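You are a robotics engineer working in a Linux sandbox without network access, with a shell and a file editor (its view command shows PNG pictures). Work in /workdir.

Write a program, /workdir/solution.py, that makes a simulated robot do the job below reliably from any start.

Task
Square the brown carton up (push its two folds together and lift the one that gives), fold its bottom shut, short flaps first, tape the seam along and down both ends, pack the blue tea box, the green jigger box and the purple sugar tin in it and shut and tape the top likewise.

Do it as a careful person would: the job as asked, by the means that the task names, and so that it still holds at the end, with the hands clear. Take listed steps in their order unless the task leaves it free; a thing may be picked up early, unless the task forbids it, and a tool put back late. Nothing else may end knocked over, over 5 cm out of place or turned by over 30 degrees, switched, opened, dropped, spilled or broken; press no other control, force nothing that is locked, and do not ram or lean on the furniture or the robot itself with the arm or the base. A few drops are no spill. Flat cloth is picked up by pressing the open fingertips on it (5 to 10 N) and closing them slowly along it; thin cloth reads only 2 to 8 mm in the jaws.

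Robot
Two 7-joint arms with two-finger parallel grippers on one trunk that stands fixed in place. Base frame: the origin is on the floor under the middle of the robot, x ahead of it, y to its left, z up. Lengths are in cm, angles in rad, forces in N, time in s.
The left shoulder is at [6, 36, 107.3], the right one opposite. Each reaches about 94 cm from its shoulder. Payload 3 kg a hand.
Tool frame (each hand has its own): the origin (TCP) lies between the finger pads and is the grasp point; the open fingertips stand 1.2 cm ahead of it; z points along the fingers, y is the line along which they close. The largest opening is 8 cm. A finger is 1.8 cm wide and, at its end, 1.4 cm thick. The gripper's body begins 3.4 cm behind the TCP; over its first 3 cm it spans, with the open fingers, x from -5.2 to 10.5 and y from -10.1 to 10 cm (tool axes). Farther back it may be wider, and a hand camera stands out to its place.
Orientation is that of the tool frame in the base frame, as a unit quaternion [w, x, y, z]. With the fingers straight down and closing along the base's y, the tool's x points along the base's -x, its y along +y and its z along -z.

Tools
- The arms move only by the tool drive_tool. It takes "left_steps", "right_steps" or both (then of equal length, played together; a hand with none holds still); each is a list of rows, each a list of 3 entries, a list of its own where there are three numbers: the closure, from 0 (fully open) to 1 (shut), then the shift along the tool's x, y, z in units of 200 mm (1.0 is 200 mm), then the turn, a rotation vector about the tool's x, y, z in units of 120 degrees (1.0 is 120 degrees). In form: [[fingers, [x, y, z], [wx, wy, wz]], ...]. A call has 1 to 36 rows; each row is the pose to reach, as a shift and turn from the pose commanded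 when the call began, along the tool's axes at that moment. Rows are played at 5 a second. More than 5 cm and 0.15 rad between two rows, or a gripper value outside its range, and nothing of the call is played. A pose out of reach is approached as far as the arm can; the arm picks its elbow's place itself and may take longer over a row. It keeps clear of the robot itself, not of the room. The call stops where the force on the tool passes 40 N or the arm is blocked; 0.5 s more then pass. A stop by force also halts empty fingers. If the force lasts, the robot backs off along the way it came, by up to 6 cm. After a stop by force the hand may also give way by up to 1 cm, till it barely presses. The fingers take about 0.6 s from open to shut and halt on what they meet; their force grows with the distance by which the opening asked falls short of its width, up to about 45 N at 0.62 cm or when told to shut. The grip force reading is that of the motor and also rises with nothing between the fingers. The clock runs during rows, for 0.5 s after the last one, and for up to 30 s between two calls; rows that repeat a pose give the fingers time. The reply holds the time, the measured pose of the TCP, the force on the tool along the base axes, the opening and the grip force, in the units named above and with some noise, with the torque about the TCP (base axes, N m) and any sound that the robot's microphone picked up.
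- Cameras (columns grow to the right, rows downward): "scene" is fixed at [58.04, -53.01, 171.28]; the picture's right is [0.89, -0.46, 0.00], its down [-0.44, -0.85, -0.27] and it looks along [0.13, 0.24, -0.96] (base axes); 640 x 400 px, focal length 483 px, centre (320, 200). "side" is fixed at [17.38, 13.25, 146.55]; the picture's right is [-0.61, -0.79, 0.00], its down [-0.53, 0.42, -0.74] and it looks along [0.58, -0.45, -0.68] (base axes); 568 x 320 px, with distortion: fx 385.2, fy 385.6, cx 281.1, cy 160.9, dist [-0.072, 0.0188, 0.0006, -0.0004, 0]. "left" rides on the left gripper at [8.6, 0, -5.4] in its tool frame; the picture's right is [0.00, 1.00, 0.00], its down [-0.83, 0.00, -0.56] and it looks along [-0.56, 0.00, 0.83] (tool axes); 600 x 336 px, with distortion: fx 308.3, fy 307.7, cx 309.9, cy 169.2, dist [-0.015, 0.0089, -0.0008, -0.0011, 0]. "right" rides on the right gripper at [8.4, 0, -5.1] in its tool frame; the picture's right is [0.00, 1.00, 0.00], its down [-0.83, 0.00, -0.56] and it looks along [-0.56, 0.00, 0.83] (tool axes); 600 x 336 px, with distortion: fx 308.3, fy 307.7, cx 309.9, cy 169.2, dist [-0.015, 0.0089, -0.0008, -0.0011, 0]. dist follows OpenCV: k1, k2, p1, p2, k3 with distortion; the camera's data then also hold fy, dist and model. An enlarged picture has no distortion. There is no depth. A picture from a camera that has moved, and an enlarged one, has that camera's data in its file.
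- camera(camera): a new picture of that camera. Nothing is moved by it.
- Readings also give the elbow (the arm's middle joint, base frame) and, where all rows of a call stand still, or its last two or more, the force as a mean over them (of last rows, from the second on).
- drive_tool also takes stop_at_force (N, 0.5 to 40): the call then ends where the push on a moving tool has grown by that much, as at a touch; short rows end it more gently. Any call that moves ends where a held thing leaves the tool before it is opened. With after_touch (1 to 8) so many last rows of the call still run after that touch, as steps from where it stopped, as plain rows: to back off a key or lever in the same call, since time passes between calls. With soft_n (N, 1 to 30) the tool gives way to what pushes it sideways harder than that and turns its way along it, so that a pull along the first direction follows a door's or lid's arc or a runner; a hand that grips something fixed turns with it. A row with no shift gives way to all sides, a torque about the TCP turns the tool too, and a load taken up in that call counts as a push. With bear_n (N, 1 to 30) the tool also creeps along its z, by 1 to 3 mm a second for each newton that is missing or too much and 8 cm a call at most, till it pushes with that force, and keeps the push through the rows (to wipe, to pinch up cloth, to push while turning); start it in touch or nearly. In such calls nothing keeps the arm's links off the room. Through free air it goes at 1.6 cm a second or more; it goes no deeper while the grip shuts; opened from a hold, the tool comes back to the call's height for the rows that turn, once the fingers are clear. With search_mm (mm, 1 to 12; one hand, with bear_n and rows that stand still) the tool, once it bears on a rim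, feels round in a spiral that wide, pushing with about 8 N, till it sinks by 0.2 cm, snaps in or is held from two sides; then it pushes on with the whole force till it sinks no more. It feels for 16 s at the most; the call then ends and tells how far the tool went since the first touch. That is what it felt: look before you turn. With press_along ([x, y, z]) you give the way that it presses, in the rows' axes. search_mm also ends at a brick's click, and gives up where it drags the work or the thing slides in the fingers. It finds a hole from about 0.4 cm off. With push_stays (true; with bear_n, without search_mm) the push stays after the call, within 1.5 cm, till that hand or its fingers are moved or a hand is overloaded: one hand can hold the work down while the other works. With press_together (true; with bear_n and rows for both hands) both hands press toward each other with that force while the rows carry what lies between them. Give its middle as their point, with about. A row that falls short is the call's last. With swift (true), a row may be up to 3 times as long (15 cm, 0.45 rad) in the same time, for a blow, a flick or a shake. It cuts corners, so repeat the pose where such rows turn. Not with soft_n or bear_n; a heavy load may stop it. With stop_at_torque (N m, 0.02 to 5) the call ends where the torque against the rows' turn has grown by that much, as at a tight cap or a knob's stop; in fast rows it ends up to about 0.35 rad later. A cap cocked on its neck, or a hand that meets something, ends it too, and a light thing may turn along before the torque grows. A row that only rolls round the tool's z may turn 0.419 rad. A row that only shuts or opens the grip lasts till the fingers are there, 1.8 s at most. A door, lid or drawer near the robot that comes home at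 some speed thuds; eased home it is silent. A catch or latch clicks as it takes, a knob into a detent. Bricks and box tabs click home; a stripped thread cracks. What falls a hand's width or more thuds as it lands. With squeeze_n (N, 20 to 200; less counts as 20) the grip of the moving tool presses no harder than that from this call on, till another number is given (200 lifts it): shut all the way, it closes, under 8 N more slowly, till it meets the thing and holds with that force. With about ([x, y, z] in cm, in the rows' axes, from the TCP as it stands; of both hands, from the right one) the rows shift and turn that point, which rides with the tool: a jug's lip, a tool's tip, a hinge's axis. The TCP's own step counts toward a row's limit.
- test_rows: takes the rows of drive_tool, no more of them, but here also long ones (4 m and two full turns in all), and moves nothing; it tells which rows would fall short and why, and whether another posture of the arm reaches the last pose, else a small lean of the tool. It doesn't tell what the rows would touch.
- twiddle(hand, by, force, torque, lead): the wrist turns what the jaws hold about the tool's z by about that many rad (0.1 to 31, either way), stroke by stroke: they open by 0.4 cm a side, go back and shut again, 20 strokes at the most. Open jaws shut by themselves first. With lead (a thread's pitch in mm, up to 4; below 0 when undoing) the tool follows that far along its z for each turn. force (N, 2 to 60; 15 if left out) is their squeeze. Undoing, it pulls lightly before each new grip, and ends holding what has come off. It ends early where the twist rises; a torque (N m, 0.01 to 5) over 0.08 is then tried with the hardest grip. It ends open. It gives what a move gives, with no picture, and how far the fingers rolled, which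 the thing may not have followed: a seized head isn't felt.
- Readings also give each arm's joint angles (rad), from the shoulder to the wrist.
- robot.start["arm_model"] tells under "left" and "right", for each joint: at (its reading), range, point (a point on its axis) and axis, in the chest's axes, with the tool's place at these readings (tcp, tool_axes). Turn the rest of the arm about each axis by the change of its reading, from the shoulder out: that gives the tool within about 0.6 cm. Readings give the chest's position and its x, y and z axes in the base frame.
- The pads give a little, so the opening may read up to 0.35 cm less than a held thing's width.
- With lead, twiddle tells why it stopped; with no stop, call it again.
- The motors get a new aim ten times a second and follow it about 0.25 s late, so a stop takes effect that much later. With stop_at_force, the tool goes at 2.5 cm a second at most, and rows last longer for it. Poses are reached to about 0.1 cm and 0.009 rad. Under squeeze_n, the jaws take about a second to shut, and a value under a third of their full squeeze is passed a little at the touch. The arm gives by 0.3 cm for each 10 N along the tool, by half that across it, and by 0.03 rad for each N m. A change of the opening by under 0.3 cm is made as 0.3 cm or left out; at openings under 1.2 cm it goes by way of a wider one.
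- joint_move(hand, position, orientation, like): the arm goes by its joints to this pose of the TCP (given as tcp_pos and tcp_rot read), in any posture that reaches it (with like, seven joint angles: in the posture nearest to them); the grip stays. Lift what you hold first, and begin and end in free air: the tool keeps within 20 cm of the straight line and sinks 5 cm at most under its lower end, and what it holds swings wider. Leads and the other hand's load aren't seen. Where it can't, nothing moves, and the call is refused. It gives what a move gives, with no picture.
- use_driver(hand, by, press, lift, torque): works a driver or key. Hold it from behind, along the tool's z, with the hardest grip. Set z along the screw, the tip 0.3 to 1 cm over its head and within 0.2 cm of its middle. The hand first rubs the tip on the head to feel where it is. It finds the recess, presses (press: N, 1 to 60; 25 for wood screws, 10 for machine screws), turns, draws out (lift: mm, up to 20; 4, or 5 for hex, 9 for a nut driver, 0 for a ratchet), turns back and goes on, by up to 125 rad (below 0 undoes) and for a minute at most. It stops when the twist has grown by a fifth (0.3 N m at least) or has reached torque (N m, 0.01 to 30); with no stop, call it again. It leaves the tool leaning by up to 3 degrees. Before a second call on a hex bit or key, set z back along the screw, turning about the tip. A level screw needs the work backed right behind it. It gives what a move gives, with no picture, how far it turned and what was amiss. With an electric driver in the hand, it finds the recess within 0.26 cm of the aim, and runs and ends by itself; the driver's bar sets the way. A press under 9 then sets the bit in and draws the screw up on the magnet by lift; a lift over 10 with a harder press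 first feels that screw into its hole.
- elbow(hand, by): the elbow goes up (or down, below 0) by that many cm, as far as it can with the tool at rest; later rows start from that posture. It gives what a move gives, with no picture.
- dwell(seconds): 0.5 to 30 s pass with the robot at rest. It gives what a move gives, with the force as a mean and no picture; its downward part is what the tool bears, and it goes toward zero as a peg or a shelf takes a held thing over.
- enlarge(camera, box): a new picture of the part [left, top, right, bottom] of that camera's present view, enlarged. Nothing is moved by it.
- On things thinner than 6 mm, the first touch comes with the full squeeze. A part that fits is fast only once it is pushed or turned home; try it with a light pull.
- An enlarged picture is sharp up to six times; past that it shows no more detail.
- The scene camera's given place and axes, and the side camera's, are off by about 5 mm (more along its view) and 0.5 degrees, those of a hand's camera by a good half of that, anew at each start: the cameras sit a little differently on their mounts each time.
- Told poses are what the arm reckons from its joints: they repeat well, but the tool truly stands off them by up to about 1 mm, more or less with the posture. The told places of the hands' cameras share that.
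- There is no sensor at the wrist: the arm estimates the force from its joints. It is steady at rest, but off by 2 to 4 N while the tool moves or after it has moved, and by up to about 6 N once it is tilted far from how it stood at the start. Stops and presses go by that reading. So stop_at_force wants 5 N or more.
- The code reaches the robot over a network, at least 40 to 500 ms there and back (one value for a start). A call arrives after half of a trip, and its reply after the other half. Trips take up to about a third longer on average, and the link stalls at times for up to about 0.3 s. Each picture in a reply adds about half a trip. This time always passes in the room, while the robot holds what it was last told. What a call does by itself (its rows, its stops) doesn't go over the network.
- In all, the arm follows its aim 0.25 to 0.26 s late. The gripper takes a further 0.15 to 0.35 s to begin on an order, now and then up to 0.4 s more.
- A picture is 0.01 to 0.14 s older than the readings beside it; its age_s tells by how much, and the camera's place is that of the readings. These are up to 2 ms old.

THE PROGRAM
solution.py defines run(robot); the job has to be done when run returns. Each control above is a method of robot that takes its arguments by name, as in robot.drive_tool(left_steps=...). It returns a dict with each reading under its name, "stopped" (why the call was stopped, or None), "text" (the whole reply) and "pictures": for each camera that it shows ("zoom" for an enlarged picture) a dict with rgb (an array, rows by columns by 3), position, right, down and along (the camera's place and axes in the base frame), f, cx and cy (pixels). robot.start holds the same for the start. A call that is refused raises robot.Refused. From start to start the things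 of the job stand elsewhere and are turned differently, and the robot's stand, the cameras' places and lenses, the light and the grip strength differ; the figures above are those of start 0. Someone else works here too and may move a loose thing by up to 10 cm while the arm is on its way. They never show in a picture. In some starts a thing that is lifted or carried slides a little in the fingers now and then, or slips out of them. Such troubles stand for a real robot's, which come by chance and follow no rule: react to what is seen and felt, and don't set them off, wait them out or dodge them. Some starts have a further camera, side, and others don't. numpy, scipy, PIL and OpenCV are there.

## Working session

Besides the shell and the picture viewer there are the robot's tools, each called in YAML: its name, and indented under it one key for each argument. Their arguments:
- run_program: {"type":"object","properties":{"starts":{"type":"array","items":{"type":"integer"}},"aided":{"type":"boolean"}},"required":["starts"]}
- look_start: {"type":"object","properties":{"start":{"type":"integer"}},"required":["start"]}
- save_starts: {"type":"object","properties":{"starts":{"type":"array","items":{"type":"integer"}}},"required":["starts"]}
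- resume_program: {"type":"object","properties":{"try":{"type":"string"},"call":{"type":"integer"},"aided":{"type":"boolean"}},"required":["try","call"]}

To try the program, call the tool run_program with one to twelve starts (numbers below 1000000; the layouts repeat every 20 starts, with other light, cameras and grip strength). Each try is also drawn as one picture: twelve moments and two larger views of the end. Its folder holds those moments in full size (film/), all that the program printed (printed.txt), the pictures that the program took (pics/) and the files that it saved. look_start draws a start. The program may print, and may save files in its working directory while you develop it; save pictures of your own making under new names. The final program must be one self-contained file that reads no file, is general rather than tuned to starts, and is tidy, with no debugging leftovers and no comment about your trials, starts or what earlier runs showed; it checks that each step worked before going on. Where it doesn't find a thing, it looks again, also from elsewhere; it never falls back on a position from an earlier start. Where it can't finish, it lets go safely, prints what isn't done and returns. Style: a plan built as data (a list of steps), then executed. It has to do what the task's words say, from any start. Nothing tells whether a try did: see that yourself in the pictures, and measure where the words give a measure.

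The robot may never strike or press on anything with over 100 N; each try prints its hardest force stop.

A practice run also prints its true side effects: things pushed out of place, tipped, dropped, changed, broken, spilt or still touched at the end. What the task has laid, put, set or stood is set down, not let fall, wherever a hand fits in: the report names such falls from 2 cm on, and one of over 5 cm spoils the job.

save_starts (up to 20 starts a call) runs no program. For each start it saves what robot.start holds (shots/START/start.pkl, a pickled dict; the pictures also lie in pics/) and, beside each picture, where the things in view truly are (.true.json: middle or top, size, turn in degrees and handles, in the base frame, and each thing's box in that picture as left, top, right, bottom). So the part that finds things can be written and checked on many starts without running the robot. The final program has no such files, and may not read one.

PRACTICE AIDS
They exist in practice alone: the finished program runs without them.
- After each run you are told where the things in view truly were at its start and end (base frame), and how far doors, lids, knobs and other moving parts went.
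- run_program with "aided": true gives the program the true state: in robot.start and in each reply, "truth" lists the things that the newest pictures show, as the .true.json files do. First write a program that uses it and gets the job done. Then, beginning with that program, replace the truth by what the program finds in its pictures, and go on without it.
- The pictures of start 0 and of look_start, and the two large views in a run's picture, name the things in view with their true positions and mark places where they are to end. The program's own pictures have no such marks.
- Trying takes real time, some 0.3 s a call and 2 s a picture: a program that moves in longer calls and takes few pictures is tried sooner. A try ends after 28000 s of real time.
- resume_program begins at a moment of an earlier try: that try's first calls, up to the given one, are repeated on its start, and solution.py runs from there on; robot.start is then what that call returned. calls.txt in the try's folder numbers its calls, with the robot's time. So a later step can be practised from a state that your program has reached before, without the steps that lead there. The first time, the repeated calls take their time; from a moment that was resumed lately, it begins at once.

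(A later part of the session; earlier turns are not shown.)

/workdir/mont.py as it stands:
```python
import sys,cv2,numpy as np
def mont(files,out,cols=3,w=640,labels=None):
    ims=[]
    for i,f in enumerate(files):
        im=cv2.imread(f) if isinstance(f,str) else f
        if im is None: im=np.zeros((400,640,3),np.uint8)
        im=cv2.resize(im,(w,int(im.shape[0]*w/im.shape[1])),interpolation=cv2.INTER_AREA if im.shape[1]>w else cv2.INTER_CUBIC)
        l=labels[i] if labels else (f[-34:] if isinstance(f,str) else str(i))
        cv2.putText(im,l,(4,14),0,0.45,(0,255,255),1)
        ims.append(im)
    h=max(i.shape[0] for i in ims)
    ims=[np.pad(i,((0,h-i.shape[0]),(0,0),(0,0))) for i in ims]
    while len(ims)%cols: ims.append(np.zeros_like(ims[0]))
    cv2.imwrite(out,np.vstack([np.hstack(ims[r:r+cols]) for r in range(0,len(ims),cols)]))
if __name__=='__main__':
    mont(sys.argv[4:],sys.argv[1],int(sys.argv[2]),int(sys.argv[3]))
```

```bash
cd /workdir && cat prog/z_dev.py; for s in 82 91 95; do echo "== $s"; cat runs/081_start$s/printed.txt | tail -30; done
```

```text
class Counted:
    def __init__(self, robot, n):
        self.robot, self.n, self.start, self.Refused, self.truth = robot, n, robot.start, robot.Refused, {}
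    def __getattr__(self, name):
        def call(**kw):
            self.n += 1
            r = getattr(self.robot, name)(**kw)
            if name == 'camera':
                if kw['camera'] == 'scene': self.truth = {}
                self.truth.update({t['name']: t for t in r.get('truth') or []})
            if name in ('drive_tool', 'joint_move'):
                with open('log.txt', 'a') as f:
                    import sys, json
                    fr, where = sys._getframe(1), []
                    while fr: where.append(fr.f_code.co_name); fr = fr.f_back
                    f.write(json.dumps({'n': self.n, 'where': [w for w in where[::-1] if w not in ('run', '<module>', 'play', 'attempt', 'traced', 'go', 'both') and w[0] != '_' and w != 'run_path'], 'hands': [h for h in HANDS if h + '_steps' in kw or kw.get('hand') == h], 'heard': r.get('heard'), 'stopped': r['stopped'], 'clock': r.get('clock'),
                                        **{k: v for k, v in r.items() if k.startswith(HANDS)}}) + '\n')
            return r
        return call


def view_pose(target, az, el, dist):
    R = upright(az + 180, el - 56)
    return target - (heading(az) * cosd(el) - Z * sind(el)) * dist - R @ vec(8.5, 0, -5.2), R


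def inspect(job):
    rig, c = job.rig, job.carton
    rig.rest()
    for h, t, az, el, d in (('left', c.at(-9.85, 0, job.top - 4), c.yaw - 15, 33, 25), ('right', c.at(9.85, 0, job.top - 4), c.yaw + 125, 48, 25)):
        try:
            p, R = view_pose(t, az, el, d)
            rig.travel({h: rig.above(h, p, R, job.top + 12)}, 0); rig.go(h, p, R)
            rig.robot.enlarge(camera=h, box=[160, 60, 460, 280])
            rig.rest()
        except Trouble as e: print('inspect', e)
    print('carton', *np.round(c.c[:2], 2), round(c.yaw, 1))


def drops(job, robot, count):
    rig = job.rig; rng = np.random.default_rng(int(abs(job.carton.c[0]) * 1000))
    for i in range(count):
        try:
            job.take_gun(); way = job.gun_way(job.gun); kind = rng.choice(['down', 'far1', 'far2', 'far2', 'back']); k = rng.uniform(0, 1)
            mix = lambda a, b, k: (a[0] + (b[0] - a[0]) * k, a[1] @ spin(rotvec_of(a[1].T @ b[1]) * k))
            f1 = job.roller(14, -4.3, 5, -13)
            a, b = {'down': (way[-1], way[-3]), 'far1': (way[-1], f1), 'far2': (f1, job.roller(13.5, -4.3, 5)), 'back': (job.roller(-4, -3, 5, -19), way[-1])}[kind]
            if kind in ('back', 'far2'): rig.play({'right': [a]})
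            rig.play({'right': [mix(a, b, max(0, k - .15)), (*mix(a, b, k), 0.3), (*mix(a, b, min(1, k + .15)), 0.3)]}, step=2.5)
            note('DROP', kind, round(k, 2), 'call', robot.n); rig.rest()
        except Trouble as e: note('  drop trouble', repr(e))
        def traced(job):
            try: job.put_gun_back()
            except Exception as e:
                import traceback; note('  TROUBLE', robot.n, repr(e), [f.name for f in traceback.extract_tb(e.__traceback__)][1:]); raise
        if not attempt(job, 'recover', traced): print('drop', i, 'not recovered'); return
    print('all drops recovered')


def note(*a):
    with open('sight.txt', 'a') as f: print(*a, file=f)


def spy(robot, name):
    plain = getattr(Sight, name)
    def finder(self, pictures, *a):
        import time
        DEBUG.clear(); t0 = time.process_time(); p = plain(self, pictures, *a); T = robot.truth; t = None
        near = a[-1] if a and isinstance(a[-1], Place) else None
        if name == 'carton' and a[0] == FLAT: return p
        key = a[0] if name == 'item' else 'teal tape gun' if name == 'gun' else 'brown carton'
        found, lie = p, ''
        if name == 'gun':
            near = a[-1] and a[-1].place
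            if p: p, lie = p.place, p.side
        if name in ('item', 'gun', 'flat', 'carton') and key in T:
            t = Place(*T[key]['centre'][:2], T[key]['yaw'])
            if name == 'carton' and isinstance(a[0], Standing): t = t.shifted(0, 6.67 if T[key]['centre'][2] > 83 else -6.67)
        err = lambda q: '%+.1f %+.1f %+.0f' % (*(q.c - t.c)[:2], wrap(q.yaw - t.yaw, 180))
        dbg = ' '.join('%.2f' % v for d in DEBUG for x in d[1:] for v in np.ravel(x))
        flaps = ' '.join('%s=%.0f' % (''.join(w[0] for w in n[13:].split()), v['now']) for n, v in sorted(T.items()) if 'now' in v) if name == 'carton' else ''
        note('  #%d' % robot.n, name, a[0][:5] if name in ('item', 'inside') else lie, p if name in ('item', 'gun', 'flat', 'carton', 'table_edge') else '', '[%s]' % dbg,
             ('err ' + err(p)) if t and p else ('true %s' % t) if t else '', ('reck ' + err(near)) if t and near else '', flaps, '%.1fs' % (time.process_time() - t0))
        return found
    setattr(Sight, name, finder)


def run(robot):
    import json, traceback
    robot = Counted(robot, STATE['call'] if STATE else 0)
    for name in ('item', 'gun', 'flat', 'carton', 'prefers', 'inside', 'taped', 'table_edge'): spy(robot, name)
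    seat0 = Sight.handle_depth
    def seat(s): v = seat0(s); note('  #%d seat' % robot.n, np.round(v, 2)); return v
    Sight.handle_depth = seat
    job = Job(robot)
    P = lambda p: p and [*p.c[:2], p.yaw]
    Q = lambda p: p and Place(*p)
    if STATE:
        job.items = {n: Q(p) for n, p in STATE['items'].items()}
        job.carton, job.gun, job.gun_home = Q(STATE['carton']), STATE['gun'] and Gun(Q(STATE['gun'])), STATE['home'] and Gun(Q(STATE['home']))
        job.gun_tilt = STATE.get('tilt', 0)
        job.form = eval(STATE['form'])
        if STATE['aim']: job.rig.closure = STATE['closure']; job.rig.aim = {h: (np.array(p), np.array(R)) for h, (p, R) in STATE['aim'].items()}
        job.bench = Bench(STATE['edge']); job.sight.edge = STATE['edge']
        job.sight.white = {k: v and np.array(v) for k, v in STATE['white'].items()}
    for k, (words, action, *args) in enumerate(PLAN):
        if k < FIRST: continue
        with open('states.txt', 'a') as f:
            f.write(json.dumps({'step': k, 'call': robot.n, 'items': {n: P(p) for n, p in job.items.items()}, 'carton': P(job.carton), 'gun': P(job.gun and job.gun.place), 'home': P(job.gun_home and job.gun_home.place), 'form': repr(job.form), 'tilt': job.gun_tilt, 'edge': job.sight.edge,
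                                'white': {c: v if v is None else np.array(v, float).tolist() for c, v in job.sight.white.items()}, 'closure': job.rig.closure, 'aim': {h: [p.tolist(), R.tolist()] for h, (p, R) in job.rig.aim.items()}}) + '\n')
        if k > LAST: break
        note('%d %s (call %d, t=%.0f)' % (k, words, robot.n, job.rig.reply.get('clock', 0)))
        def traced(job, *args):
            try: action(job, *args)
            except Exception as e:
                tb = [f.name for f in traceback.extract_tb(e.__traceback__)][1:]
                print('step', k, 'call', robot.n, tb[-4:]); note('  TROUBLE', robot.n, repr(e), tb)
                if not RETRY: raise SystemError(repr(e))
                raise
        try:
            if not attempt(job, words, traced, *args): print('GAVE UP at', k); break
        except Exception as e:
            print('FAILED', k, traceback.format_exc()[-500:] if RETRY else e); break
    else:
        print('ALL DONE t=%.0f' % job.rig.reply['clock'])
    if DROPS: drops(job, robot, DROPS)
    if INSPECT and isinstance(job.form, Standing): inspect(job)
== 82
step 1 call 72 ['hover', 'travel', 'play', 'need']
set the things aside: a move was stopped: stopped in row 1 (left hand): the held thing left the tool; the commanded pose is now the measured one
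letting go: the purple sugar tin is not in the fingers
recover: a move was stopped: stopped in row 1 (right hand): the arm was blocked (forearm on something outside); the commanded pose is now the measured one
recover: a move was stopped: stopped in row 2 (right hand): the arm was blocked (forearm on something outside); the commanded pose is now the measured one
recover: a move was stopped: stopped in row 8 (right hand): the held thing left the tool; the commanded pose is now the measured one
recover: the tape gun does not stay where it is seen
recover: the tape gun does not stay where it is seen
recover: the tape gun does not stay where it is seen
drop 1 not recovered
== 91
step 7 call 243 ['tape_seam', 'take_gun', 'play', 'need']
tape the bottom: a move was stopped: stopped in row 10 (right hand): the held thing left the tool; the commanded pose is now the measured one
recover: a move was stopped: stopped in row 6 (right hand): the held thing left the tool; the commanded pose is now the measured one
recover: a move was stopped: stopped in row 21 (right hand): the held thing left the tool; the commanded pose is now the measured one
recover: the tape gun does not stay where it is seen
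recover: the tape gun does not stay where it is seen
drop 0 not recovered
== 95
recover: a move was stopped: stopped in row 5 (right hand): the force on the tool passed its limit at 40 N (the readings are from after the stop); the commanded pose is now the measured one
recover: a move was stopped: stopped in row 11 (right hand): the held thing left the tool; the commanded pose is now the measured one
letting go: an arm fell short of its aim
recover: the tape gun is not to be seen
recover: the tape gun is not to be seen
recover: the tape gun is not to be seen
recover: the tape gun is not to be seen
drop 1 not recovered
```

```bash
cd /workdir && cat log.py rp.py pic.py build | head -150; ls runs/081_start82
```

```text
"""log.py RUN from to [q]"""
import sys, json, glob, numpy as np
d = glob.glob('/workdir/runs/%s*' % sys.argv[1])[0]
for j in map(json.loads, open(d + '/log.txt')):
    if int(sys.argv[2]) <= j['n'] <= int(sys.argv[3]):
        hs = [h for h in j['hands'] if h in sys.argv or not ('left' in sys.argv or 'right' in sys.argv)]
        if hs: print(j['n'], '/'.join(j['where'][-3:]), *['| %s %s ' % (h[0], ' '.join('%.1f' % v for v in j[h + '_tcp_pos'])) + ('q ' + ' '.join('%.2f' % v for v in j[h + '_joint angles']) if 'q' in sys.argv else 'F %s w%.2f' % (' '.join('%.0f' % v for v in j[h + '_force']), j[h + '_width'])) for h in hs], j['heard'] or '', (j['stopped'] or '')[:50])
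"""replay a look: rp.py RUN CALL  (form, place from sight.txt/states.txt)"""
import sys, glob, json, os, re, pickle, copy
from st import *
def pictures_of(d):
    calls = [int(l.split()[0]) for l in open(d + '/calls.txt') if l.split()[-1] in ('camera', 'enlarge') or ' camera' in l and 'refused' not in l]
    files = sorted((f for f in glob.glob(d + '/pics/*.png') if not os.path.basename(f).startswith('000')), key=lambda f: int(os.path.basename(f).split('_')[0]))
    return dict(zip(calls[::-1], files[::-1]))
class Replay:
    class Refused(Exception): pass
    def __init__(s, run, call):
        s.d = d = glob.glob('/workdir/runs/%s*' % run)[0]; k = int(d.split('start')[-1])
        s.start = dict(pickle.load(open('/workdir/shots/%d/start.pkl' % (k % 20), 'rb')))
        for j in map(json.loads, open(d + '/log.txt')):
            if j['n'] <= call: s.start.update({a: b for a, b in j.items() if a.startswith(HANDS)})
        P = pictures_of(d); s.pics = {}
        for c in range(call, call - 4, -1):
            if c in P:
                cam = P[c].split('_')[-1][:-4]
                if cam in s.pics: break
                s.pics[cam] = dict(json.load(open(P[c][:-4] + '.json')), rgb=cv2.imread(P[c])[..., ::-1].copy())
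                if cam == 'scene': break
        S = [json.loads(l) for l in open(d + '/states.txt')]
        s.state = [j for j in S if j['call'] < call][-1]
        s.white = {c: v and np.array(v) for c, v in S[-1]['white'].items()}
    def camera(s, camera):
        if camera not in s.pics: raise s.Refused()
        return dict(s.start, pictures={camera: s.pics[camera]})
def replay(run, call):
    r = Replay(run, call); S = Sight(Rig(r)); S.white = dict(r.white); S.edge = r.state['edge']; S.look(); return r, S
def outline(im, P, solids, col):
    for s in solids:
        m = P.draw([s]).astype(np.uint8); cv2.drawContours(im, cv2.findContours(m, cv2.RETR_LIST, cv2.CHAIN_APPROX_NONE)[0], -1, col, 1)
def show(r, S, shapes, votes=None):
    ims = []; E = votes or S.board(S.pictures, Place(67,-9,0))
    for cam, P, v in zip([c for c in S.white], S.pictures, E.votes):
        im = r.pics[cam]['rgb'][..., ::-1].astype(np.float32) * .75
        im[..., 1] += 90 * np.maximum(v, 0); im[..., 2] += 90 * np.maximum(-v, 0); im[..., 0] += 70 * ~P.free
        im = np.ascontiguousarray(np.clip(im, 0, 255).astype(np.uint8))
        for sh, col in zip(shapes, ((0, 255, 255), (255, 0, 255))): outline(im, P, sh, col)
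        ims.append(im)
    return ims
def truth_at(d, call):
    for l in open(d + '/sight.txt'):
        if l.startswith('  #%d carton' % call):
            p = [float(v) for v in re.search(r'\(([-\d.]+), ([-\d.]+), ([-\d.]+) deg', l).groups()]
            e = re.search(r'err (\S+) (\S+) (\S+)', l); k = re.search(r'reck (\S+) (\S+) (\S+)', l)
            t = np.array(p) - ([float(v) for v in e.groups()] if e else 0)
            return Place(*t), Place(*(t + ([float(v) for v in k.groups()] if k else 0))), Place(*p)
if __name__ == '__main__':
    ims = []
    for a in sys.argv[1:]:
        run, call, *form = a.split(':'); r, S = replay(run, int(call)); form = eval(form[0] if form else r.state['form'])
        t, near, got = truth_at(r.d, int(call)); E = S.board(S.pictures)
        print(a, t, got, [int(v[P.draw(form.shape(t))].sum()) for P, v in zip(E.pictures, E.votes)], [int(v[P.draw(form.shape(got))].sum()) for P, v in zip(E.pictures, E.votes)])
        ims += show(r, S, [form.shape(t), form.shape(got)])
    mont(ims, 'v/m.png', 4, 480, [''] * len(ims))
"""pic.py [cols=3] [w=600] RUN:CALL:cam ... : the picture of that camera taken last before or at that call"""
import sys, glob, os
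from mont import mont
def find(spec):
    run, call, cam = spec.split(':'); d = glob.glob('/workdir/runs/%s*' % run)[0]
    calls = [int(l.split()[0]) for l in open(d + '/calls.txt') if l.split()[-1] in ('camera', 'enlarge') or ' camera' in l and 'refused' not in l]
    files = sorted(f for f in glob.glob(d + '/pics/*.png') if not os.path.basename(f).startswith('000'))
    files.sort(key=lambda f: int(os.path.basename(f).split('_')[0]))
    pairs = list(zip(calls[::-1], files[::-1]))
    return next(f for c, f in pairs if c <= int(call) and cam in f)
if __name__ == '__main__':
    opt = dict(a.split('=') for a in sys.argv[1:] if '=' in a); specs = [a for a in sys.argv[1:] if '=' not in a]
    mont([find(s) if ':' in s else s for s in specs], 'v/m.png', int(opt.get('cols', 3)), int(opt.get('w', 600)), [s[-22:] for s in specs])
#!/usr/bin/env python3
"""build [final] [last=N] [from=RUN:STEP] [inspect] [noretry]"""
import sys, json, glob, re
a = sys.argv[1:]; opt = dict(x.split('=') for x in a if '=' in x)
R = lambda n: open('/workdir/prog/%s.py' % n).read()
s = R('a_geom') + R('b_rig') + R('c_sight') + R('d_job') + R('e_run')
if 'final' in a:
    s = re.sub(r'\n *DEBUG\.append.*', '', s).replace('\n\nDEBUG = []\n', '')
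else:
    state, first = None, 0
    if 'from' in opt:
        run, first = opt['from'].split(':'); first = int(first)
        d = glob.glob('/workdir/runs/%s*' % run)[0]
        state = [j for j in map(json.loads, open(d + '/states.txt')) if j['step'] == first][0]
        if 'call' in opt: state.update(call=int(opt['call']), aim=None, home=[j for j in map(json.loads, open(d + '/states.txt'))][-1]['home'] or eval(opt.get('home', 'None')))
        print('resume', d, 'call', state['call'])
    s += '\nINSPECT, RETRY, DROPS = %r, %r, %d' % ('inspect' in a, 'noretry' not in a, int(opt.get('drops', 0)))
    s += '\nSTATE = %r\nFIRST, LAST = %d, %d\n' % (state, first, int(opt.get('last', 99))) + R('z_dev')
open('/workdir/solution.py', 'w').write(s)
calls.txt
film
film.png
log.txt
pics
printed.txt
sight.txt
solution.py
states.txt
```

```bash
cd /workdir && for s in 82 91 95; do echo "== $s"; sed -n '/DROP/,$p' runs/081_start$s/sight.txt | cut -c1-150 | head -60; done
```

```text
== 82
DROP far2 0.59 call 315
  #320 gun 0 (95.39, -6.78, -157.8 deg) [0.70 0.88 0.58 0.00 0.00]    4.9s
  #325 gun 0 (95.38, -6.84, -157.2 deg) [0.73 0.88 0.57 0.00 0.00]    4.4s
  #332 gun 0 (95.03, -6.51, -158.2 deg) [0.59 0.90 0.56 0.00 0.00] err -0.2 -0.1 -1 reck +0.2 -0.4 -0  5.1s
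  TROUBLE 338 Trouble('a move was stopped: stopped in row 1 (right hand): the arm was blocked (forearm on something outside); the commanded pose is no
  #344 gun 0 (95.37, -6.86, -157.5 deg) [0.71 0.88 0.62 0.00 0.00]    4.8s
  #349 gun 0 (95.28, -6.86, -157.2 deg) [0.73 0.87 0.59 0.00 0.00]    4.7s
  #356 gun 0 (95.01, -6.50, -158.2 deg) [0.60 0.90 0.55 0.00 0.00] err -0.2 -0.1 -1 reck +0.1 -0.5 -0  5.3s
  TROUBLE 362 Trouble('a move was stopped: stopped in row 2 (right hand): the arm was blocked (forearm on something outside); the commanded pose is no
  #368 gun 0 (95.37, -6.86, -157.5 deg) [0.71 0.88 0.62 0.00 0.00]    5.1s
  #373 gun 0 (95.38, -6.84, -157.0 deg) [0.73 0.88 0.56 0.00 0.00]    4.9s
  #380 gun 0 (94.97, -6.54, -158.5 deg) [0.59 0.90 0.55 0.00 0.00] err -0.2 -0.1 -2 reck +0.2 -0.4 +0  5.3s
  #392 gun 0 (84.97, -25.45, -156.0 deg) [0.52 0.98 0.48 0.00 0.00]    5.0s
  #398 gun 0 (84.58, -24.86, -157.5 deg) [0.79 0.94 0.00 0.00 0.00] err +0.4 +0.4 -2 reck +0.8 -0.2 +0  0.2s
  #409 gun 0 (73.98, -44.29, -154.8 deg) [0.69 0.93 0.41 0.00 0.00] err +0.6 -0.2 +0 reck +11.2 +19.2 -2  4.7s
  #415 gun 0 (73.91, -43.64, -155.8 deg) [0.94 0.49 0.00 0.00 0.00] err +0.5 +0.5 -1 reck +0.6 -0.2 +0  0.1s
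  #435 gun 0 (73.44, -57.55, -60.0 deg) [0.72 0.96 0.36 0.00 0.00] err +0.5 -0.1 -1 reck +1.0 +13.8 +83  4.4s
  #441 gun 0 (73.29, -57.72, -60.0 deg) [0.94 0.47 0.00 0.00 0.00] err +0.4 -0.3 -1 reck +0.5 -0.1 -1  0.2s
  #445 seat -1.36
  #447 seat -1.2
  #458 gun 0 (80.07, -70.71, 6.5 deg) [0.83 0.96 0.00 0.00 0.00]    0.2s
  #463 gun 0 (80.28, -70.21, 9.5 deg) [0.85 0.96 0.00 0.00 0.00] err +0.4 +0.1 -0 reck +0.2 -0.4 -4  0.2s
  #469 gun 0 (80.40, -70.16, 9.0 deg) [0.92 0.48 0.00 0.00 0.00] err +0.5 +0.1 -1 reck +0.4 +0.1 -0  0.1s
  #473 seat -1.14
DROP back 0.82 call 476
  #482 gun 0 (75.69, -32.87, 160.2 deg) [0.66 0.93 0.46 0.00 0.00] err +0.2 -0.7 +0 reck +4.9 -37.8 +30  4.2s
  #487 gun 0 (76.20, -32.53, 158.2 deg) [0.70 0.94 0.37 0.00 0.00] err +0.7 -0.3 -2 reck +0.2 -0.7 +0  4.1s
  #494 gun 0 (75.72, -31.89, 160.2 deg) [0.89 0.94 0.00 0.00 0.00] err +0.2 +0.3 +0 reck +0.7 -0.3 -2  0.2s
  #505 gun 0 (75.59, -33.83, 164.5 deg) [0.70 0.94 0.34 0.00 0.00] err +0.7 -0.2 -2 reck +0.8 +1.7 -6  4.3s
  #511 gun 0 (75.12, -33.19, 166.5 deg) [0.87 0.95 0.00 0.00 0.00] err +0.2 +0.4 +0 reck +0.7 -0.2 -2  0.2s
  #523 gun 0 (68.85, -47.30, -159.0 deg) [0.66 0.95 0.36 0.00 0.00] err +0.6 +0.0 +0 reck +6.9 +14.1 -34  4.5s
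  #529 gun 0 (68.77, -47.02, -159.0 deg) [0.94 0.53 0.00 0.00 0.00] err +0.6 +0.3 +0 reck +0.6 +0.0 +0  0.2s
  #549 gun 0 (73.44, -57.55, -59.8 deg) [0.71 0.96 0.36 0.00 0.00] err +0.5 -0.0 +0 reck -4.1 +10.5 +81  4.1s
  #555 gun 0 (73.18, -57.71, -60.2 deg) [0.94 0.48 0.00 0.00 0.00] err +0.3 -0.2 -0 reck +0.5 -0.0 +0  0.1s
  #559 seat -1.28
  #561 seat -1.2
  TROUBLE 563 Trouble('a move was stopped: stopped in row 8 (right hand): the held thing left the tool; the commanded pose is now the measured one') [
  #570 gun -90 (73.60, -41.39, -136.0 deg) [0.62 0.92 0.57 -90.00 21.50] err +0.0 -0.5 +0 reck +6.8 -29.1 -34  4.6s
  #575 gun -90 (73.94, -41.20, -136.2 deg) [0.57 0.97 0.65 -90.00 21.50] err +0.3 -0.3 -0 reck +0.0 -0.5 +0  4.9s
  #582 gun -90 (73.85, -40.46, -135.8 deg) [0.53 0.93 0.13 -90.00 21.50] err +0.2 +0.4 +0 reck +0.3 -0.3 -0  4.3s
  #590 gun -90 (78.39, -46.40, -135.2 deg) [0.57 0.91 0.38 -90.00 21.50] err +0.3 -0.5 +1 reck -4.3 +5.4 +0  4.5s
  #597 gun -90 (78.30, -45.46, -135.2 deg) [0.51 0.95 0.11 -90.00 21.50] err +0.2 +0.4 +1 reck +0.3 -0.5 +1  4.8s
  #605 gun -90 (82.82, -51.36, -134.5 deg) [0.56 0.92 0.03 -90.00 21.50] err +0.2 -0.6 -0 reck -4.3 +5.3 -1  4.3s
  #611 gun  None [0.24 0.95 0.54 -90.00 21.50] true (82.60, -50.80, -134.0 deg) reck +0.2 -0.6 -0  5.3s
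  #615 gun  None [0.22 0.93 0.45 -90.00 21.50] true (82.60, -50.80, -134.0 deg) reck +0.2 -0.6 -0  4.9s
  #621 gun -90 (82.60, -51.35, -134.8 deg) [0.75 0.94 0.56 -90.00 21.50]    4.5s
  #627 gun  None [0.23 0.91 0.47 -90.00 21.50] true (82.60, -50.80, -134.0 deg) reck -0.0 -0.6 -1  5.7s
  #631 gun  None [0.24 0.95 0.46 -90.00 21.50] true (82.60, -50.80, -134.0 deg) reck -0.0 -0.6 -1  5.1s
  #637 gun -90 (82.60, -51.35, -134.8 deg) [0.75 0.94 0.56 -90.00 21.50]    4.8s
  #643 gun  None [0.24 0.92 0.43 -90.00 21.50] true (82.60, -50.80, -134.0 deg) reck -0.0 -0.6 -1  5.1s
  #647 gun  None [0.25 0.91 0.51 -90.00 21.50] true (82.60, -50.80, -134.0 deg) reck -0.0 -0.6 -1  5.0s
  #653 gun -90 (82.60, -51.35, -134.8 deg) [0.75 0.94 0.57 -90.00 21.50]    4.2s
  #659 gun  None [0.27 0.95 0.55 -90.00 21.50] true (82.60, -50.80, -134.0 deg) reck -0.0 -0.6 -1  5.1s
  #663 gun  None [0.24 0.93 0.45 -90.00 21.50] true (82.60, -50.80, -134.0 deg) reck -0.0 -0.6 -1  5.1s
  #669 gun -90 (82.60, -51.35, -134.8 deg) [0.74 0.94 0.56 -90.00 21.50]    4.2s
  #675 gun  None [0.26 0.96 0.53 -90.00 21.50] true (82.60, -50.80, -134.0 deg) reck -0.0 -0.6 -1  5.2s
  #679 gun  None [0.25 0.93 0.53 -90.00 21.50] true (82.60, -50.80, -134.0 deg) reck -0.0 -0.6 -1  5.1s
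  #685 gun -90 (82.60, -51.35, -134.8 deg) [0.75 0.94 0.56 -90.00 21.50]    4.3s
  #691 gun  None [0.26 0.93 0.51 -90.00 21.50] true (82.60, -50.80, -134.0 deg) reck -0.0 -0.6 -1  5.4s
  #695 gun  None [0.27 0.93 0.54 -90.00 21.50] true (82.60, -50.80, -134.0 deg) reck -0.0 -0.6 -1  5.5s
== 91
DROP far2 0.62 call 334
  #339 gun 0 (91.61, -17.17, 100.0 deg) [0.79 0.89 0.40 0.00 0.00]    5.3s
  #344 gun 0 (91.59, -17.05, 99.8 deg) [0.80 0.90 0.00 0.00 0.00]    0.1s
  #351 gun 0 (90.62, -16.67, 99.8 deg) [0.58 0.91 0.48 0.00 0.00] err -0.2 +0.3 +1 reck +0.8 -0.0 +1  6.1s
  #362 gun 0 (89.01, -19.02, 127.2 deg) [0.81 0.91 0.47 0.00 0.00]    5.2s
  #369 gun 0 (88.12, -19.10, 124.8 deg) [0.75 0.91 0.42 0.00 0.00] err -0.1 -0.1 -2 reck +0.8 -0.0 +0  6.1s
  #380 gun 0 (76.28, -35.48, 131.0 deg) [0.83 0.94 0.39 0.00 0.00] err +0.6 +0.2 +0 reck +12.4 +16.6 -6  5.3s
  #386 gun 0 (76.26, -35.87, 129.8 deg) [0.96 0.52 0.00 0.00 0.00] err +0.6 -0.2 -1 reck +0.6 +0.2 +0  0.2s
  TROUBLE 390 Trouble('a move was stopped: stopped in row 6 (right hand): the held thing left the tool; the commanded pose is now the measured one') [
  #396 gun 0 (77.78, -35.54, 129.5 deg) [0.84 0.92 0.37 0.00 0.00] err +0.7 -0.0 +0 reck -1.8 -24.5 +61  4.5s
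  #401 gun 0 (77.54, -35.25, 129.5 deg) [0.82 0.94 0.00 0.00 0.00] err +0.4 +0.3 +0 reck +0.7 -0.0 +0  0.1s
  #407 gun 0 (77.61, -35.72, 128.0 deg) [0.96 0.48 0.00 0.00 0.00] err +0.5 -0.2 -1 reck +0.4 +0.3 +0  0.3s
  TROUBLE 413 Trouble('a move was stopped: stopped in row 21 (right hand): the held thing left the tool; the commanded pose is now the measured one') 
  #418 gun 180 (96.72, -65.48, -130.2 deg) [0.77 0.92 0.35 180.00 0.00]    4.1s
  #423 gun 180 (96.51, -65.36, -130.5 deg) [0.68 0.95 0.30 180.00 0.00]    3.6s
  #430 gun 180 (95.98, -64.88, -135.2 deg) [0.80 0.85 0.00 180.00 0.00] err -0.1 +0.6 -2 reck +0.4 +0.1 +2  0.2s
  #443 gun 180 (77.26, -57.53, -138.0 deg) [0.71 0.94 0.03 180.00 0.00] err +0.3 +0.3 +0 reck +19.0 -7.1 +3  4.8s
  #450 gun 180 (76.98, -57.23, -142.8 deg) [0.75 0.95 0.00 180.00 0.00] err -0.0 +0.6 -5 reck +0.3 +0.3 +0  0.1s
  #461 gun  None [0.00 0.00 0.00 180.00 0.00] true (66.30, -51.80, -138.0 deg) reck +10.7 -5.4 -5  7.0s
  #467 gun 180 (66.57, -51.64, -140.0 deg) [0.71 0.96 0.00 180.00 0.00] err +0.3 +0.2 -2 reck +10.7 -5.4 -5  5.2s
  #474 gun  None [0.98 0.13 0.00 180.00 0.00] true (66.30, -51.80, -138.0 deg) reck +0.3 +0.2 -2  0.2s
  #478 gun  None [0.98 0.13 0.00 180.00 0.00] true (66.30, -51.80, -138.0 deg) reck +0.3 +0.2 -2  0.2s
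  #484 gun 180 (66.61, -51.78, -139.5 deg) [0.71 0.95 0.00 180.00 0.00] err +0.3 +0.0 -2 reck +0.3 +0.2 -2  4.7s
  #490 gun  None [0.99 0.08 0.00 180.00 0.00] true (66.30, -51.80, -138.0 deg) reck +0.3 +0.0 -2  0.2s
  #494 gun  None [0.99 0.08 0.00 180.00 0.00] true (66.30, -51.80, -138.0 deg) reck +0.3 +0.0 -2  0.2s
  #500 gun 180 (66.59, -51.75, -139.8 deg) [0.70 0.98 0.00 180.00 0.00] err +0.3 +0.0 -2 reck +0.3 +0.0 -2  5.0s
  #506 gun  None [0.98 0.04 0.00 180.00 0.00] true (66.30, -51.80, -138.0 deg) reck +0.3 +0.0 -2  0.2s
  #510 gun  None [0.99 0.03 0.00 180.00 0.00] true (66.30, -51.80, -138.0 deg) reck +0.3 +0.0 -2  0.2s
  #516 gun 180 (66.59, -51.75, -139.8 deg) [0.70 0.97 0.00 180.00 0.00] err +0.3 +0.0 -2 reck +0.3 +0.0 -2  4.9s
  #522 gun  None [0.99 0.01 0.00 180.00 0.00] true (66.30, -51.80, -138.0 deg) reck +0.3 +0.0 -2  0.2s
  #526 gun  None [0.99 0.01 0.00 180.00 0.00] true (66.30, -51.80, -138.0 deg) reck +0.3 +0.0 -2  0.2s
  #532 gun 180 (66.56, -51.82, -139.5 deg) [0.70 0.95 0.00 180.00 0.00] err +0.3 -0.0 -2 reck +0.3 +0.0 -2  5.0s
  #538 gun  None [0.98 0.02 0.00 180.00 0.00] true (66.30, -51.80, -138.0 deg) reck +0.3 -0.0 -2  0.2s
  #542 gun  None [0.98 0.02 0.00 180.00 0.00] true (66.30, -51.80, -138.0 deg) reck +0.3 -0.0 -2  0.2s
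  #548 gun 180 (66.63, -51.80, -139.2 deg) [0.70 0.96 0.00 180.00 0.00] err +0.3 -0.0 -1 reck +0.3 -0.0 -2  4.6s
  #554 gun  None [0.98 0.05 0.00 180.00 0.00] true (66.30, -51.80, -138.0 deg) reck +0.3 -0.0 -1  0.2s
  #558 gun  None [0.98 0.05 0.00 180.00 0.00] true (66.30, -51.80, -138.0 deg) reck +0.3 -0.0 -1  0.2s
  #564 gun 180 (66.61, -51.78, -139.5 deg) [0.70 0.98 0.00 180.00 0.00] err +0.3 +0.0 -2 reck +0.3 -0.0 -1  4.6s
  TROUBLE 564 Trouble('the tape gun does not stay where it is seen') ['put_gun_back', 'take_gun', 'find_gun', 'swing_gun', 'grip_handle', 'close_in_on
  #568 gun 180 (66.51, -51.83, -140.0 deg) [0.70 0.98 0.00 180.00 0.00] err +0.2 -0.0 -2 reck +9.0 -8.2 -32  5.0s
  #573 gun 180 (66.46, -51.38, -140.5 deg) [0.38 0.98 0.00 180.00 0.00] err +0.2 +0.4 -2 reck +0.2 -0.0 -2  6.5s
  #579 gun  None [0.98 0.06 0.00 180.00 0.00] true (66.30, -51.80, -138.0 deg) reck +0.2 +0.4 -2  0.2s
  #583 gun  None [0.98 0.06 0.00 180.00 0.00] true (66.30, -51.80, -138.0 deg) reck +0.2 +0.4 -2  0.2s
  #589 gun 180 (66.62, -51.77, -139.5 deg) [0.70 0.96 0.00 180.00 0.00] err +0.3 +0.0 -2 reck +0.2 +0.4 -2  4.8s
  #595 gun  None [0.98 0.05 0.00 180.00 0.00] true (66.30, -51.80, -138.0 deg) reck +0.3 +0.0 -2  0.2s
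  #599 gun  None [0.98 0.05 0.00 180.00 0.00] true (66.30, -51.80, -138.0 deg) reck +0.3 +0.0 -2  0.2s
  #605 gun 180 (66.60, -51.75, -139.5 deg) [0.70 0.96 0.00 180.00 0.00] err +0.3 +0.0 -2 reck +0.3 +0.0 -2  5.0s
  #611 gun  None [0.98 0.07 0.00 180.00 0.00] true (66.30, -51.80, -138.0 deg) reck +0.3 +0.0 -2  0.2s
  #615 gun  None [0.98 0.07 0.00 180.00 0.00] true (66.30, -51.80, -138.0 deg) reck +0.3 +0.0 -2  0.2s
  #621 gun 180 (66.57, -51.77, -139.5 deg) [0.70 0.95 0.00 180.00 0.00] err +0.3 +0.0 -2 reck +0.3 +0.0 -2  4.9s
  #627 gun  None [0.98 0.09 0.00 180.00 0.00] true (66.30, -51.80, -138.0 deg) reck +0.3 +0.0 -2  0.2s
  #631 gun  None [0.98 0.08 0.00 180.00 0.00] true (66.30, -51.80, -138.0 deg) reck +0.3 +0.0 -2  0.2s
  #637 gun 180 (66.55, -51.75, -139.8 deg) [0.71 0.95 0.00 180.00 0.00] err +0.2 +0.1 -2 reck +0.3 +0.0 -2  5.2s
  #643 gun  None [0.98 0.08 0.00 180.00 0.00] true (66.30, -51.80, -138.0 deg) reck +0.2 +0.1 -2  0.1s
  #647 gun  None [0.98 0.08 0.00 180.00 0.00] true (66.30, -51.80, -138.0 deg) reck +0.2 +0.1 -2  0.2s
  #653 gun 180 (66.62, -51.69, -139.8 deg) [0.71 0.96 0.00 180.00 0.00] err +0.3 +0.1 -2 reck +0.2 +0.1 -2  4.9s
  #659 gun  None [0.98 0.09 0.00 180.00 0.00] true (66.30, -51.80, -138.0 deg) reck +0.3 +0.1 -2  0.2s
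  #663 gun  None [0.98 0.09 0.00 180.00 0.00] true (66.30, -51.80, -138.0 deg) reck +0.3 +0.1 -2  0.2s
  #669 gun 180 (66.59, -51.75, -139.5 deg) [0.70 0.97 0.00 180.00 0.00] err +0.3 +0.0 -2 reck +0.3 +0.1 -2  5.3s
  TROUBLE 669 Trouble('the tape gun does not stay where it is seen') ['put_gun_back', 'take_gun', 'find_gun', 'swing_gun', 'grip_handle', 'close_in_on
== 95
DROP back 0.97 call 349
  #354 gun 0 (83.39, -33.52, 157.5 deg) [0.47 0.96 0.45 0.00 0.00]    5.1s
  #359 gun 0 (83.08, -33.23, 154.0 deg) [0.65 0.98 0.26 0.00 0.00]    4.5s
  #366 gun 0 (83.07, -32.51, 157.5 deg) [0.89 0.93 0.00 0.00 0.00] err +0.3 -0.1 +2 reck +0.3 -0.8 -2  0.2s
  TROUBLE 372 Trouble('a move was stopped: stopped in row 5 (right hand): the force on the tool passed its limit at 40 N (the readings are from after 
  #378 gun 0 (82.48, -34.86, 166.0 deg) [0.59 0.96 0.38 0.00 0.00]    5.3s
  #383 gun 0 (82.18, -34.23, 162.2 deg) [0.62 0.95 0.29 0.00 0.00]    4.4s
  #390 gun 0 (82.11, -33.61, 167.0 deg) [0.85 0.95 0.00 0.00 0.00] err +0.3 -0.1 +1 reck +0.4 -0.7 -4  0.2s
  #401 gun 0 (82.11, -34.16, 162.5 deg) [0.64 0.96 0.32 0.00 0.00]    4.3s
  #408 gun 0 (82.08, -33.38, 166.5 deg) [0.85 0.94 0.00 0.00 0.00] err +0.3 +0.0 +0 reck +0.3 -0.8 -4  0.1s
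  #419 gun 0 (73.86, -46.25, -172.8 deg) [0.61 0.96 0.48 0.00 0.00] err +0.3 -0.4 -2 reck +8.5 +12.4 -22  4.8s
  #425 gun 0 (73.66, -45.90, -171.2 deg) [0.94 0.46 0.00 0.00 0.00] err +0.1 -0.1 -0 reck +0.3 -0.4 -2  0.2s
  TROUBLE 429 Trouble('a move was stopped: stopped in row 11 (right hand): the held thing left the tool; the commanded pose is now the measured one') 
  #432 seat 610.64
  #437 gun 0 (74.08, -43.95, -162.2 deg) [0.56 0.97 0.37 0.00 0.00] err +0.1 -0.6 +3 reck +11.1 -17.2 -6  4.2s
  #442 gun 0 (74.29, -43.76, -166.2 deg) [0.62 0.96 0.49 0.00 0.00] err +0.3 -0.5 -1 reck +0.1 -0.6 +3  4.6s
  #448 gun 0 (73.81, -43.47, -164.8 deg) [0.95 0.51 0.00 0.00 0.00] err -0.2 -0.2 +0 reck +0.3 -0.5 -1  0.3s
  #468 gun 0 (72.97, -56.86, -59.2 deg) [0.72 0.94 0.40 0.00 0.00] err +0.2 -0.4 +1 reck +1.0 +13.0 +75  5.3s
  #474 gun 0 (72.62, -56.34, -60.0 deg) [0.93 0.42 0.00 0.00 0.00] err -0.2 +0.2 +0 reck +0.2 -0.4 +1  0.2s
  #478 seat -1.08
  #480 seat -0.97
  #491 gun 0 (85.43, -60.93, 7.2 deg) [0.58 0.97 0.47 0.00 0.00]    4.0s
  #496 gun 0 (85.48, -60.54, 8.5 deg) [0.62 0.95 0.48 0.00 0.00] err +0.1 -0.2 -0 reck +0.0 -0.6 -2  4.3s
  #502 gun 0 (85.35, -60.43, 8.5 deg) [0.91 0.40 0.00 0.00 0.00] err -0.1 -0.1 -0 reck +0.1 -0.2 -0  0.1s
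  #506 seat -1.55
DROP down 0.44 call 508
  #514 gun  None [0.50 0.09 0.70 -90.00 21.50]    5.8s
  #518 gun  None [0.50 0.07 0.70 -90.00 21.50]    5.8s
  #523 gun  None [0.51 0.25 0.45 -90.00 21.50]    6.2s
  #530 gun  None [0.37 1.06 0.97 90.00 6.50]    4.2s
  #535 gun  None [0.50 0.96 0.90 90.00 6.50]    4.2s
  #541 gun  None [0.48 0.09 0.69 -90.00 21.50]    5.4s
  #546 gun  None [0.50 0.08 0.69 -90.00 21.50]    5.8s
  #552 gun  None [0.26 1.05 0.72 -90.00 21.50]    4.0s
  TROUBLE 552 Trouble('the tape gun is not to be seen') ['put_gun_back', 'search', 'need']
  #557 gun  None [0.49 0.08 0.69 -90.00 21.50]    5.6s
  #561 gun  None [0.49 0.09 0.70 -90.00 21.50]    5.6s
  #566 gun  None [0.51 0.21 0.46 -90.00 21.50]    5.6s
  #573 gun  None [0.36 1.05 0.96 90.00 6.50]    4.2s
  #578 gun  None [0.50 0.96 0.91 90.00 6.50]    4.2s
  #584 gun  None [0.48 0.09 0.68 -90.00 21.50]    5.7s
  #589 gun  None [0.50 0.08 0.69 -90.00 21.50]    5.7s
  #596 gun  None [0.26 1.05 0.72 -90.00 21.50]    4.4s
  TROUBLE 596 Trouble('the tape gun is not to be seen') ['put_gun_back', 'search', 'need']
  #601 gun  None [0.49 0.08 0.69 -90.00 21.50]    5.3s
  #605 gun  None [0.50 0.08 0.68 -90.00 21.50]    5.2s
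  #610 gun  None [0.49 0.09 0.50 -90.00 21.50]    6.0s
  #617 gun  None [0.36 1.05 0.97 90.00 6.50]    4.3s
  #622 gun  None [0.51 0.96 0.91 90.00 6.50]    4.4s
  #628 gun  None [0.50 0.08 0.69 -90.00 21.50]    6.1s
  #633 gun  None [0.50 0.08 0.69 -90.00 21.50]    6.2s
  #640 gun  None [0.26 1.05 0.71 -90.00 21.50]    4.2s
  TROUBLE 640 Trouble('the tape gun is not to be seen') ['put_gun_back', 'search', 'need']
  #645 gun  None [0.50 0.07 0.69 -90.00 21.50]    5.9s
  #649 gun  None [0.49 0.07 0.68 -90.00 21.50]    6.7s
  #654 gun  None [0.49 0.23 0.48 -90.00 0.00]    6.2s
  #661 gun  None [0.36 1.06 0.97 90.00 6.50]    4.6s
  #666 gun  None [0.57 0.82 0.89 90.00 6.50]    4.2s
  #672 gun  None [0.49 0.07 0.69 -90.00 21.50]    5.6s
  #677 gun  None [0.48 0.09 0.69 -90.00 21.50]    5.5s
```

```bash
cd /workdir && python3 pic.py 081_start82:320:scene 081_start82:487:scene 081_start82:505:scene 081_start95:359:scene 081_start95:401:scene 081_start91:362:scene 081_start82:611:right 081_start82:611:scene 081_start91:474:scene cols=3 w=560; python3 log.py 081_start95 366 418 right | cut -c1-170
```

```text
367 take_gun/find_gun/pull_gun | r 78.7 -33.4 83.0 F -0 1 1 w2.39  
368 find_gun/pull_gun/drag | r 78.7 -33.4 81.1 F -0 1 0 w2.39  stopped in row 11 (right hand): the force on the t
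369 pull_gun/drag/bear | r 78.7 -33.4 81.0 F -4 0 8 w2.44  
370 pull_gun/drag/bear | r 78.7 -33.4 81.0 F -3 0 9 w2.44  
371 pull_gun/drag/bear | r 78.7 -33.3 81.0 F -2 -0 10 w2.42  
372 pull_gun/drag/shift | r 77.2 -36.3 80.7 F -0 2 1 w2.39  stopped in row 5 (right hand): the force on the to
373 let_go/rest/rise | r 77.1 -36.4 100.9 F 0 -1 -1 w2.39  
374 let_go/rest/travel | r 43.9 -46.0 105.8 F 0 1 -0 w2.39  
379 take_gun/find_gun/travel | r 57.9 -60.0 107.9 F -1 0 -2 w6.39  
384 approach/hover/travel | r 77.8 -35.4 101.0 F -2 2 1 w2.39  
386 close_in/approach/hover | r 77.8 -35.3 86.3 F -1 1 0 w2.39  
391 take_gun/find_gun/pull_gun | r 77.8 -35.0 82.8 F -1 0 -1 w2.39  
392 find_gun/pull_gun/drag | r 77.8 -35.1 81.0 F -2 2 3 w2.39  stopped in row 9 (right hand): the force on the to
393 pull_gun/drag/bear | r 77.8 -35.1 81.0 F -0 1 6 w2.39  
394 pull_gun/drag/bear | r 77.8 -35.1 81.0 F -3 1 8 w2.42  
395 pull_gun/drag/shift | r 69.5 -52.1 80.7 F -0 3 1 w2.39  
396 take_gun/find_gun/rise | r 69.4 -52.2 104.0 F -1 2 -1 w2.39  
397 take_gun/find_gun/travel | r 57.9 -59.9 108.0 F 1 1 -0 w6.39  
402 approach/hover/travel | r 77.7 -35.3 100.9 F -1 -1 0 w2.39  
404 close_in/approach/hover | r 77.7 -35.3 86.4 F -2 -0 1 w2.39  
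409 take_gun/find_gun/pull_gun | r 77.7 -34.9 82.9 F -1 0 -1 w2.39  
410 find_gun/pull_gun/drag | r 77.7 -34.9 81.1 F 0 0 -0 w2.39  stopped in row 10 (right hand): the force on the t
411 pull_gun/drag/bear | r 77.7 -34.9 81.1 F -1 0 5 w2.39  
412 pull_gun/drag/bear | r 77.7 -34.9 81.0 F -3 0 8 w2.44  
413 pull_gun/drag/shift | r 69.4 -52.2 80.6 F 1 0 2 w2.42  
414 take_gun/find_gun/rise | r 69.5 -52.2 104.0 F -0 1 -2 w2.39  
415 take_gun/find_gun/travel | r 58.0 -60.0 108.0 F 0 -0 0 w6.39  
```

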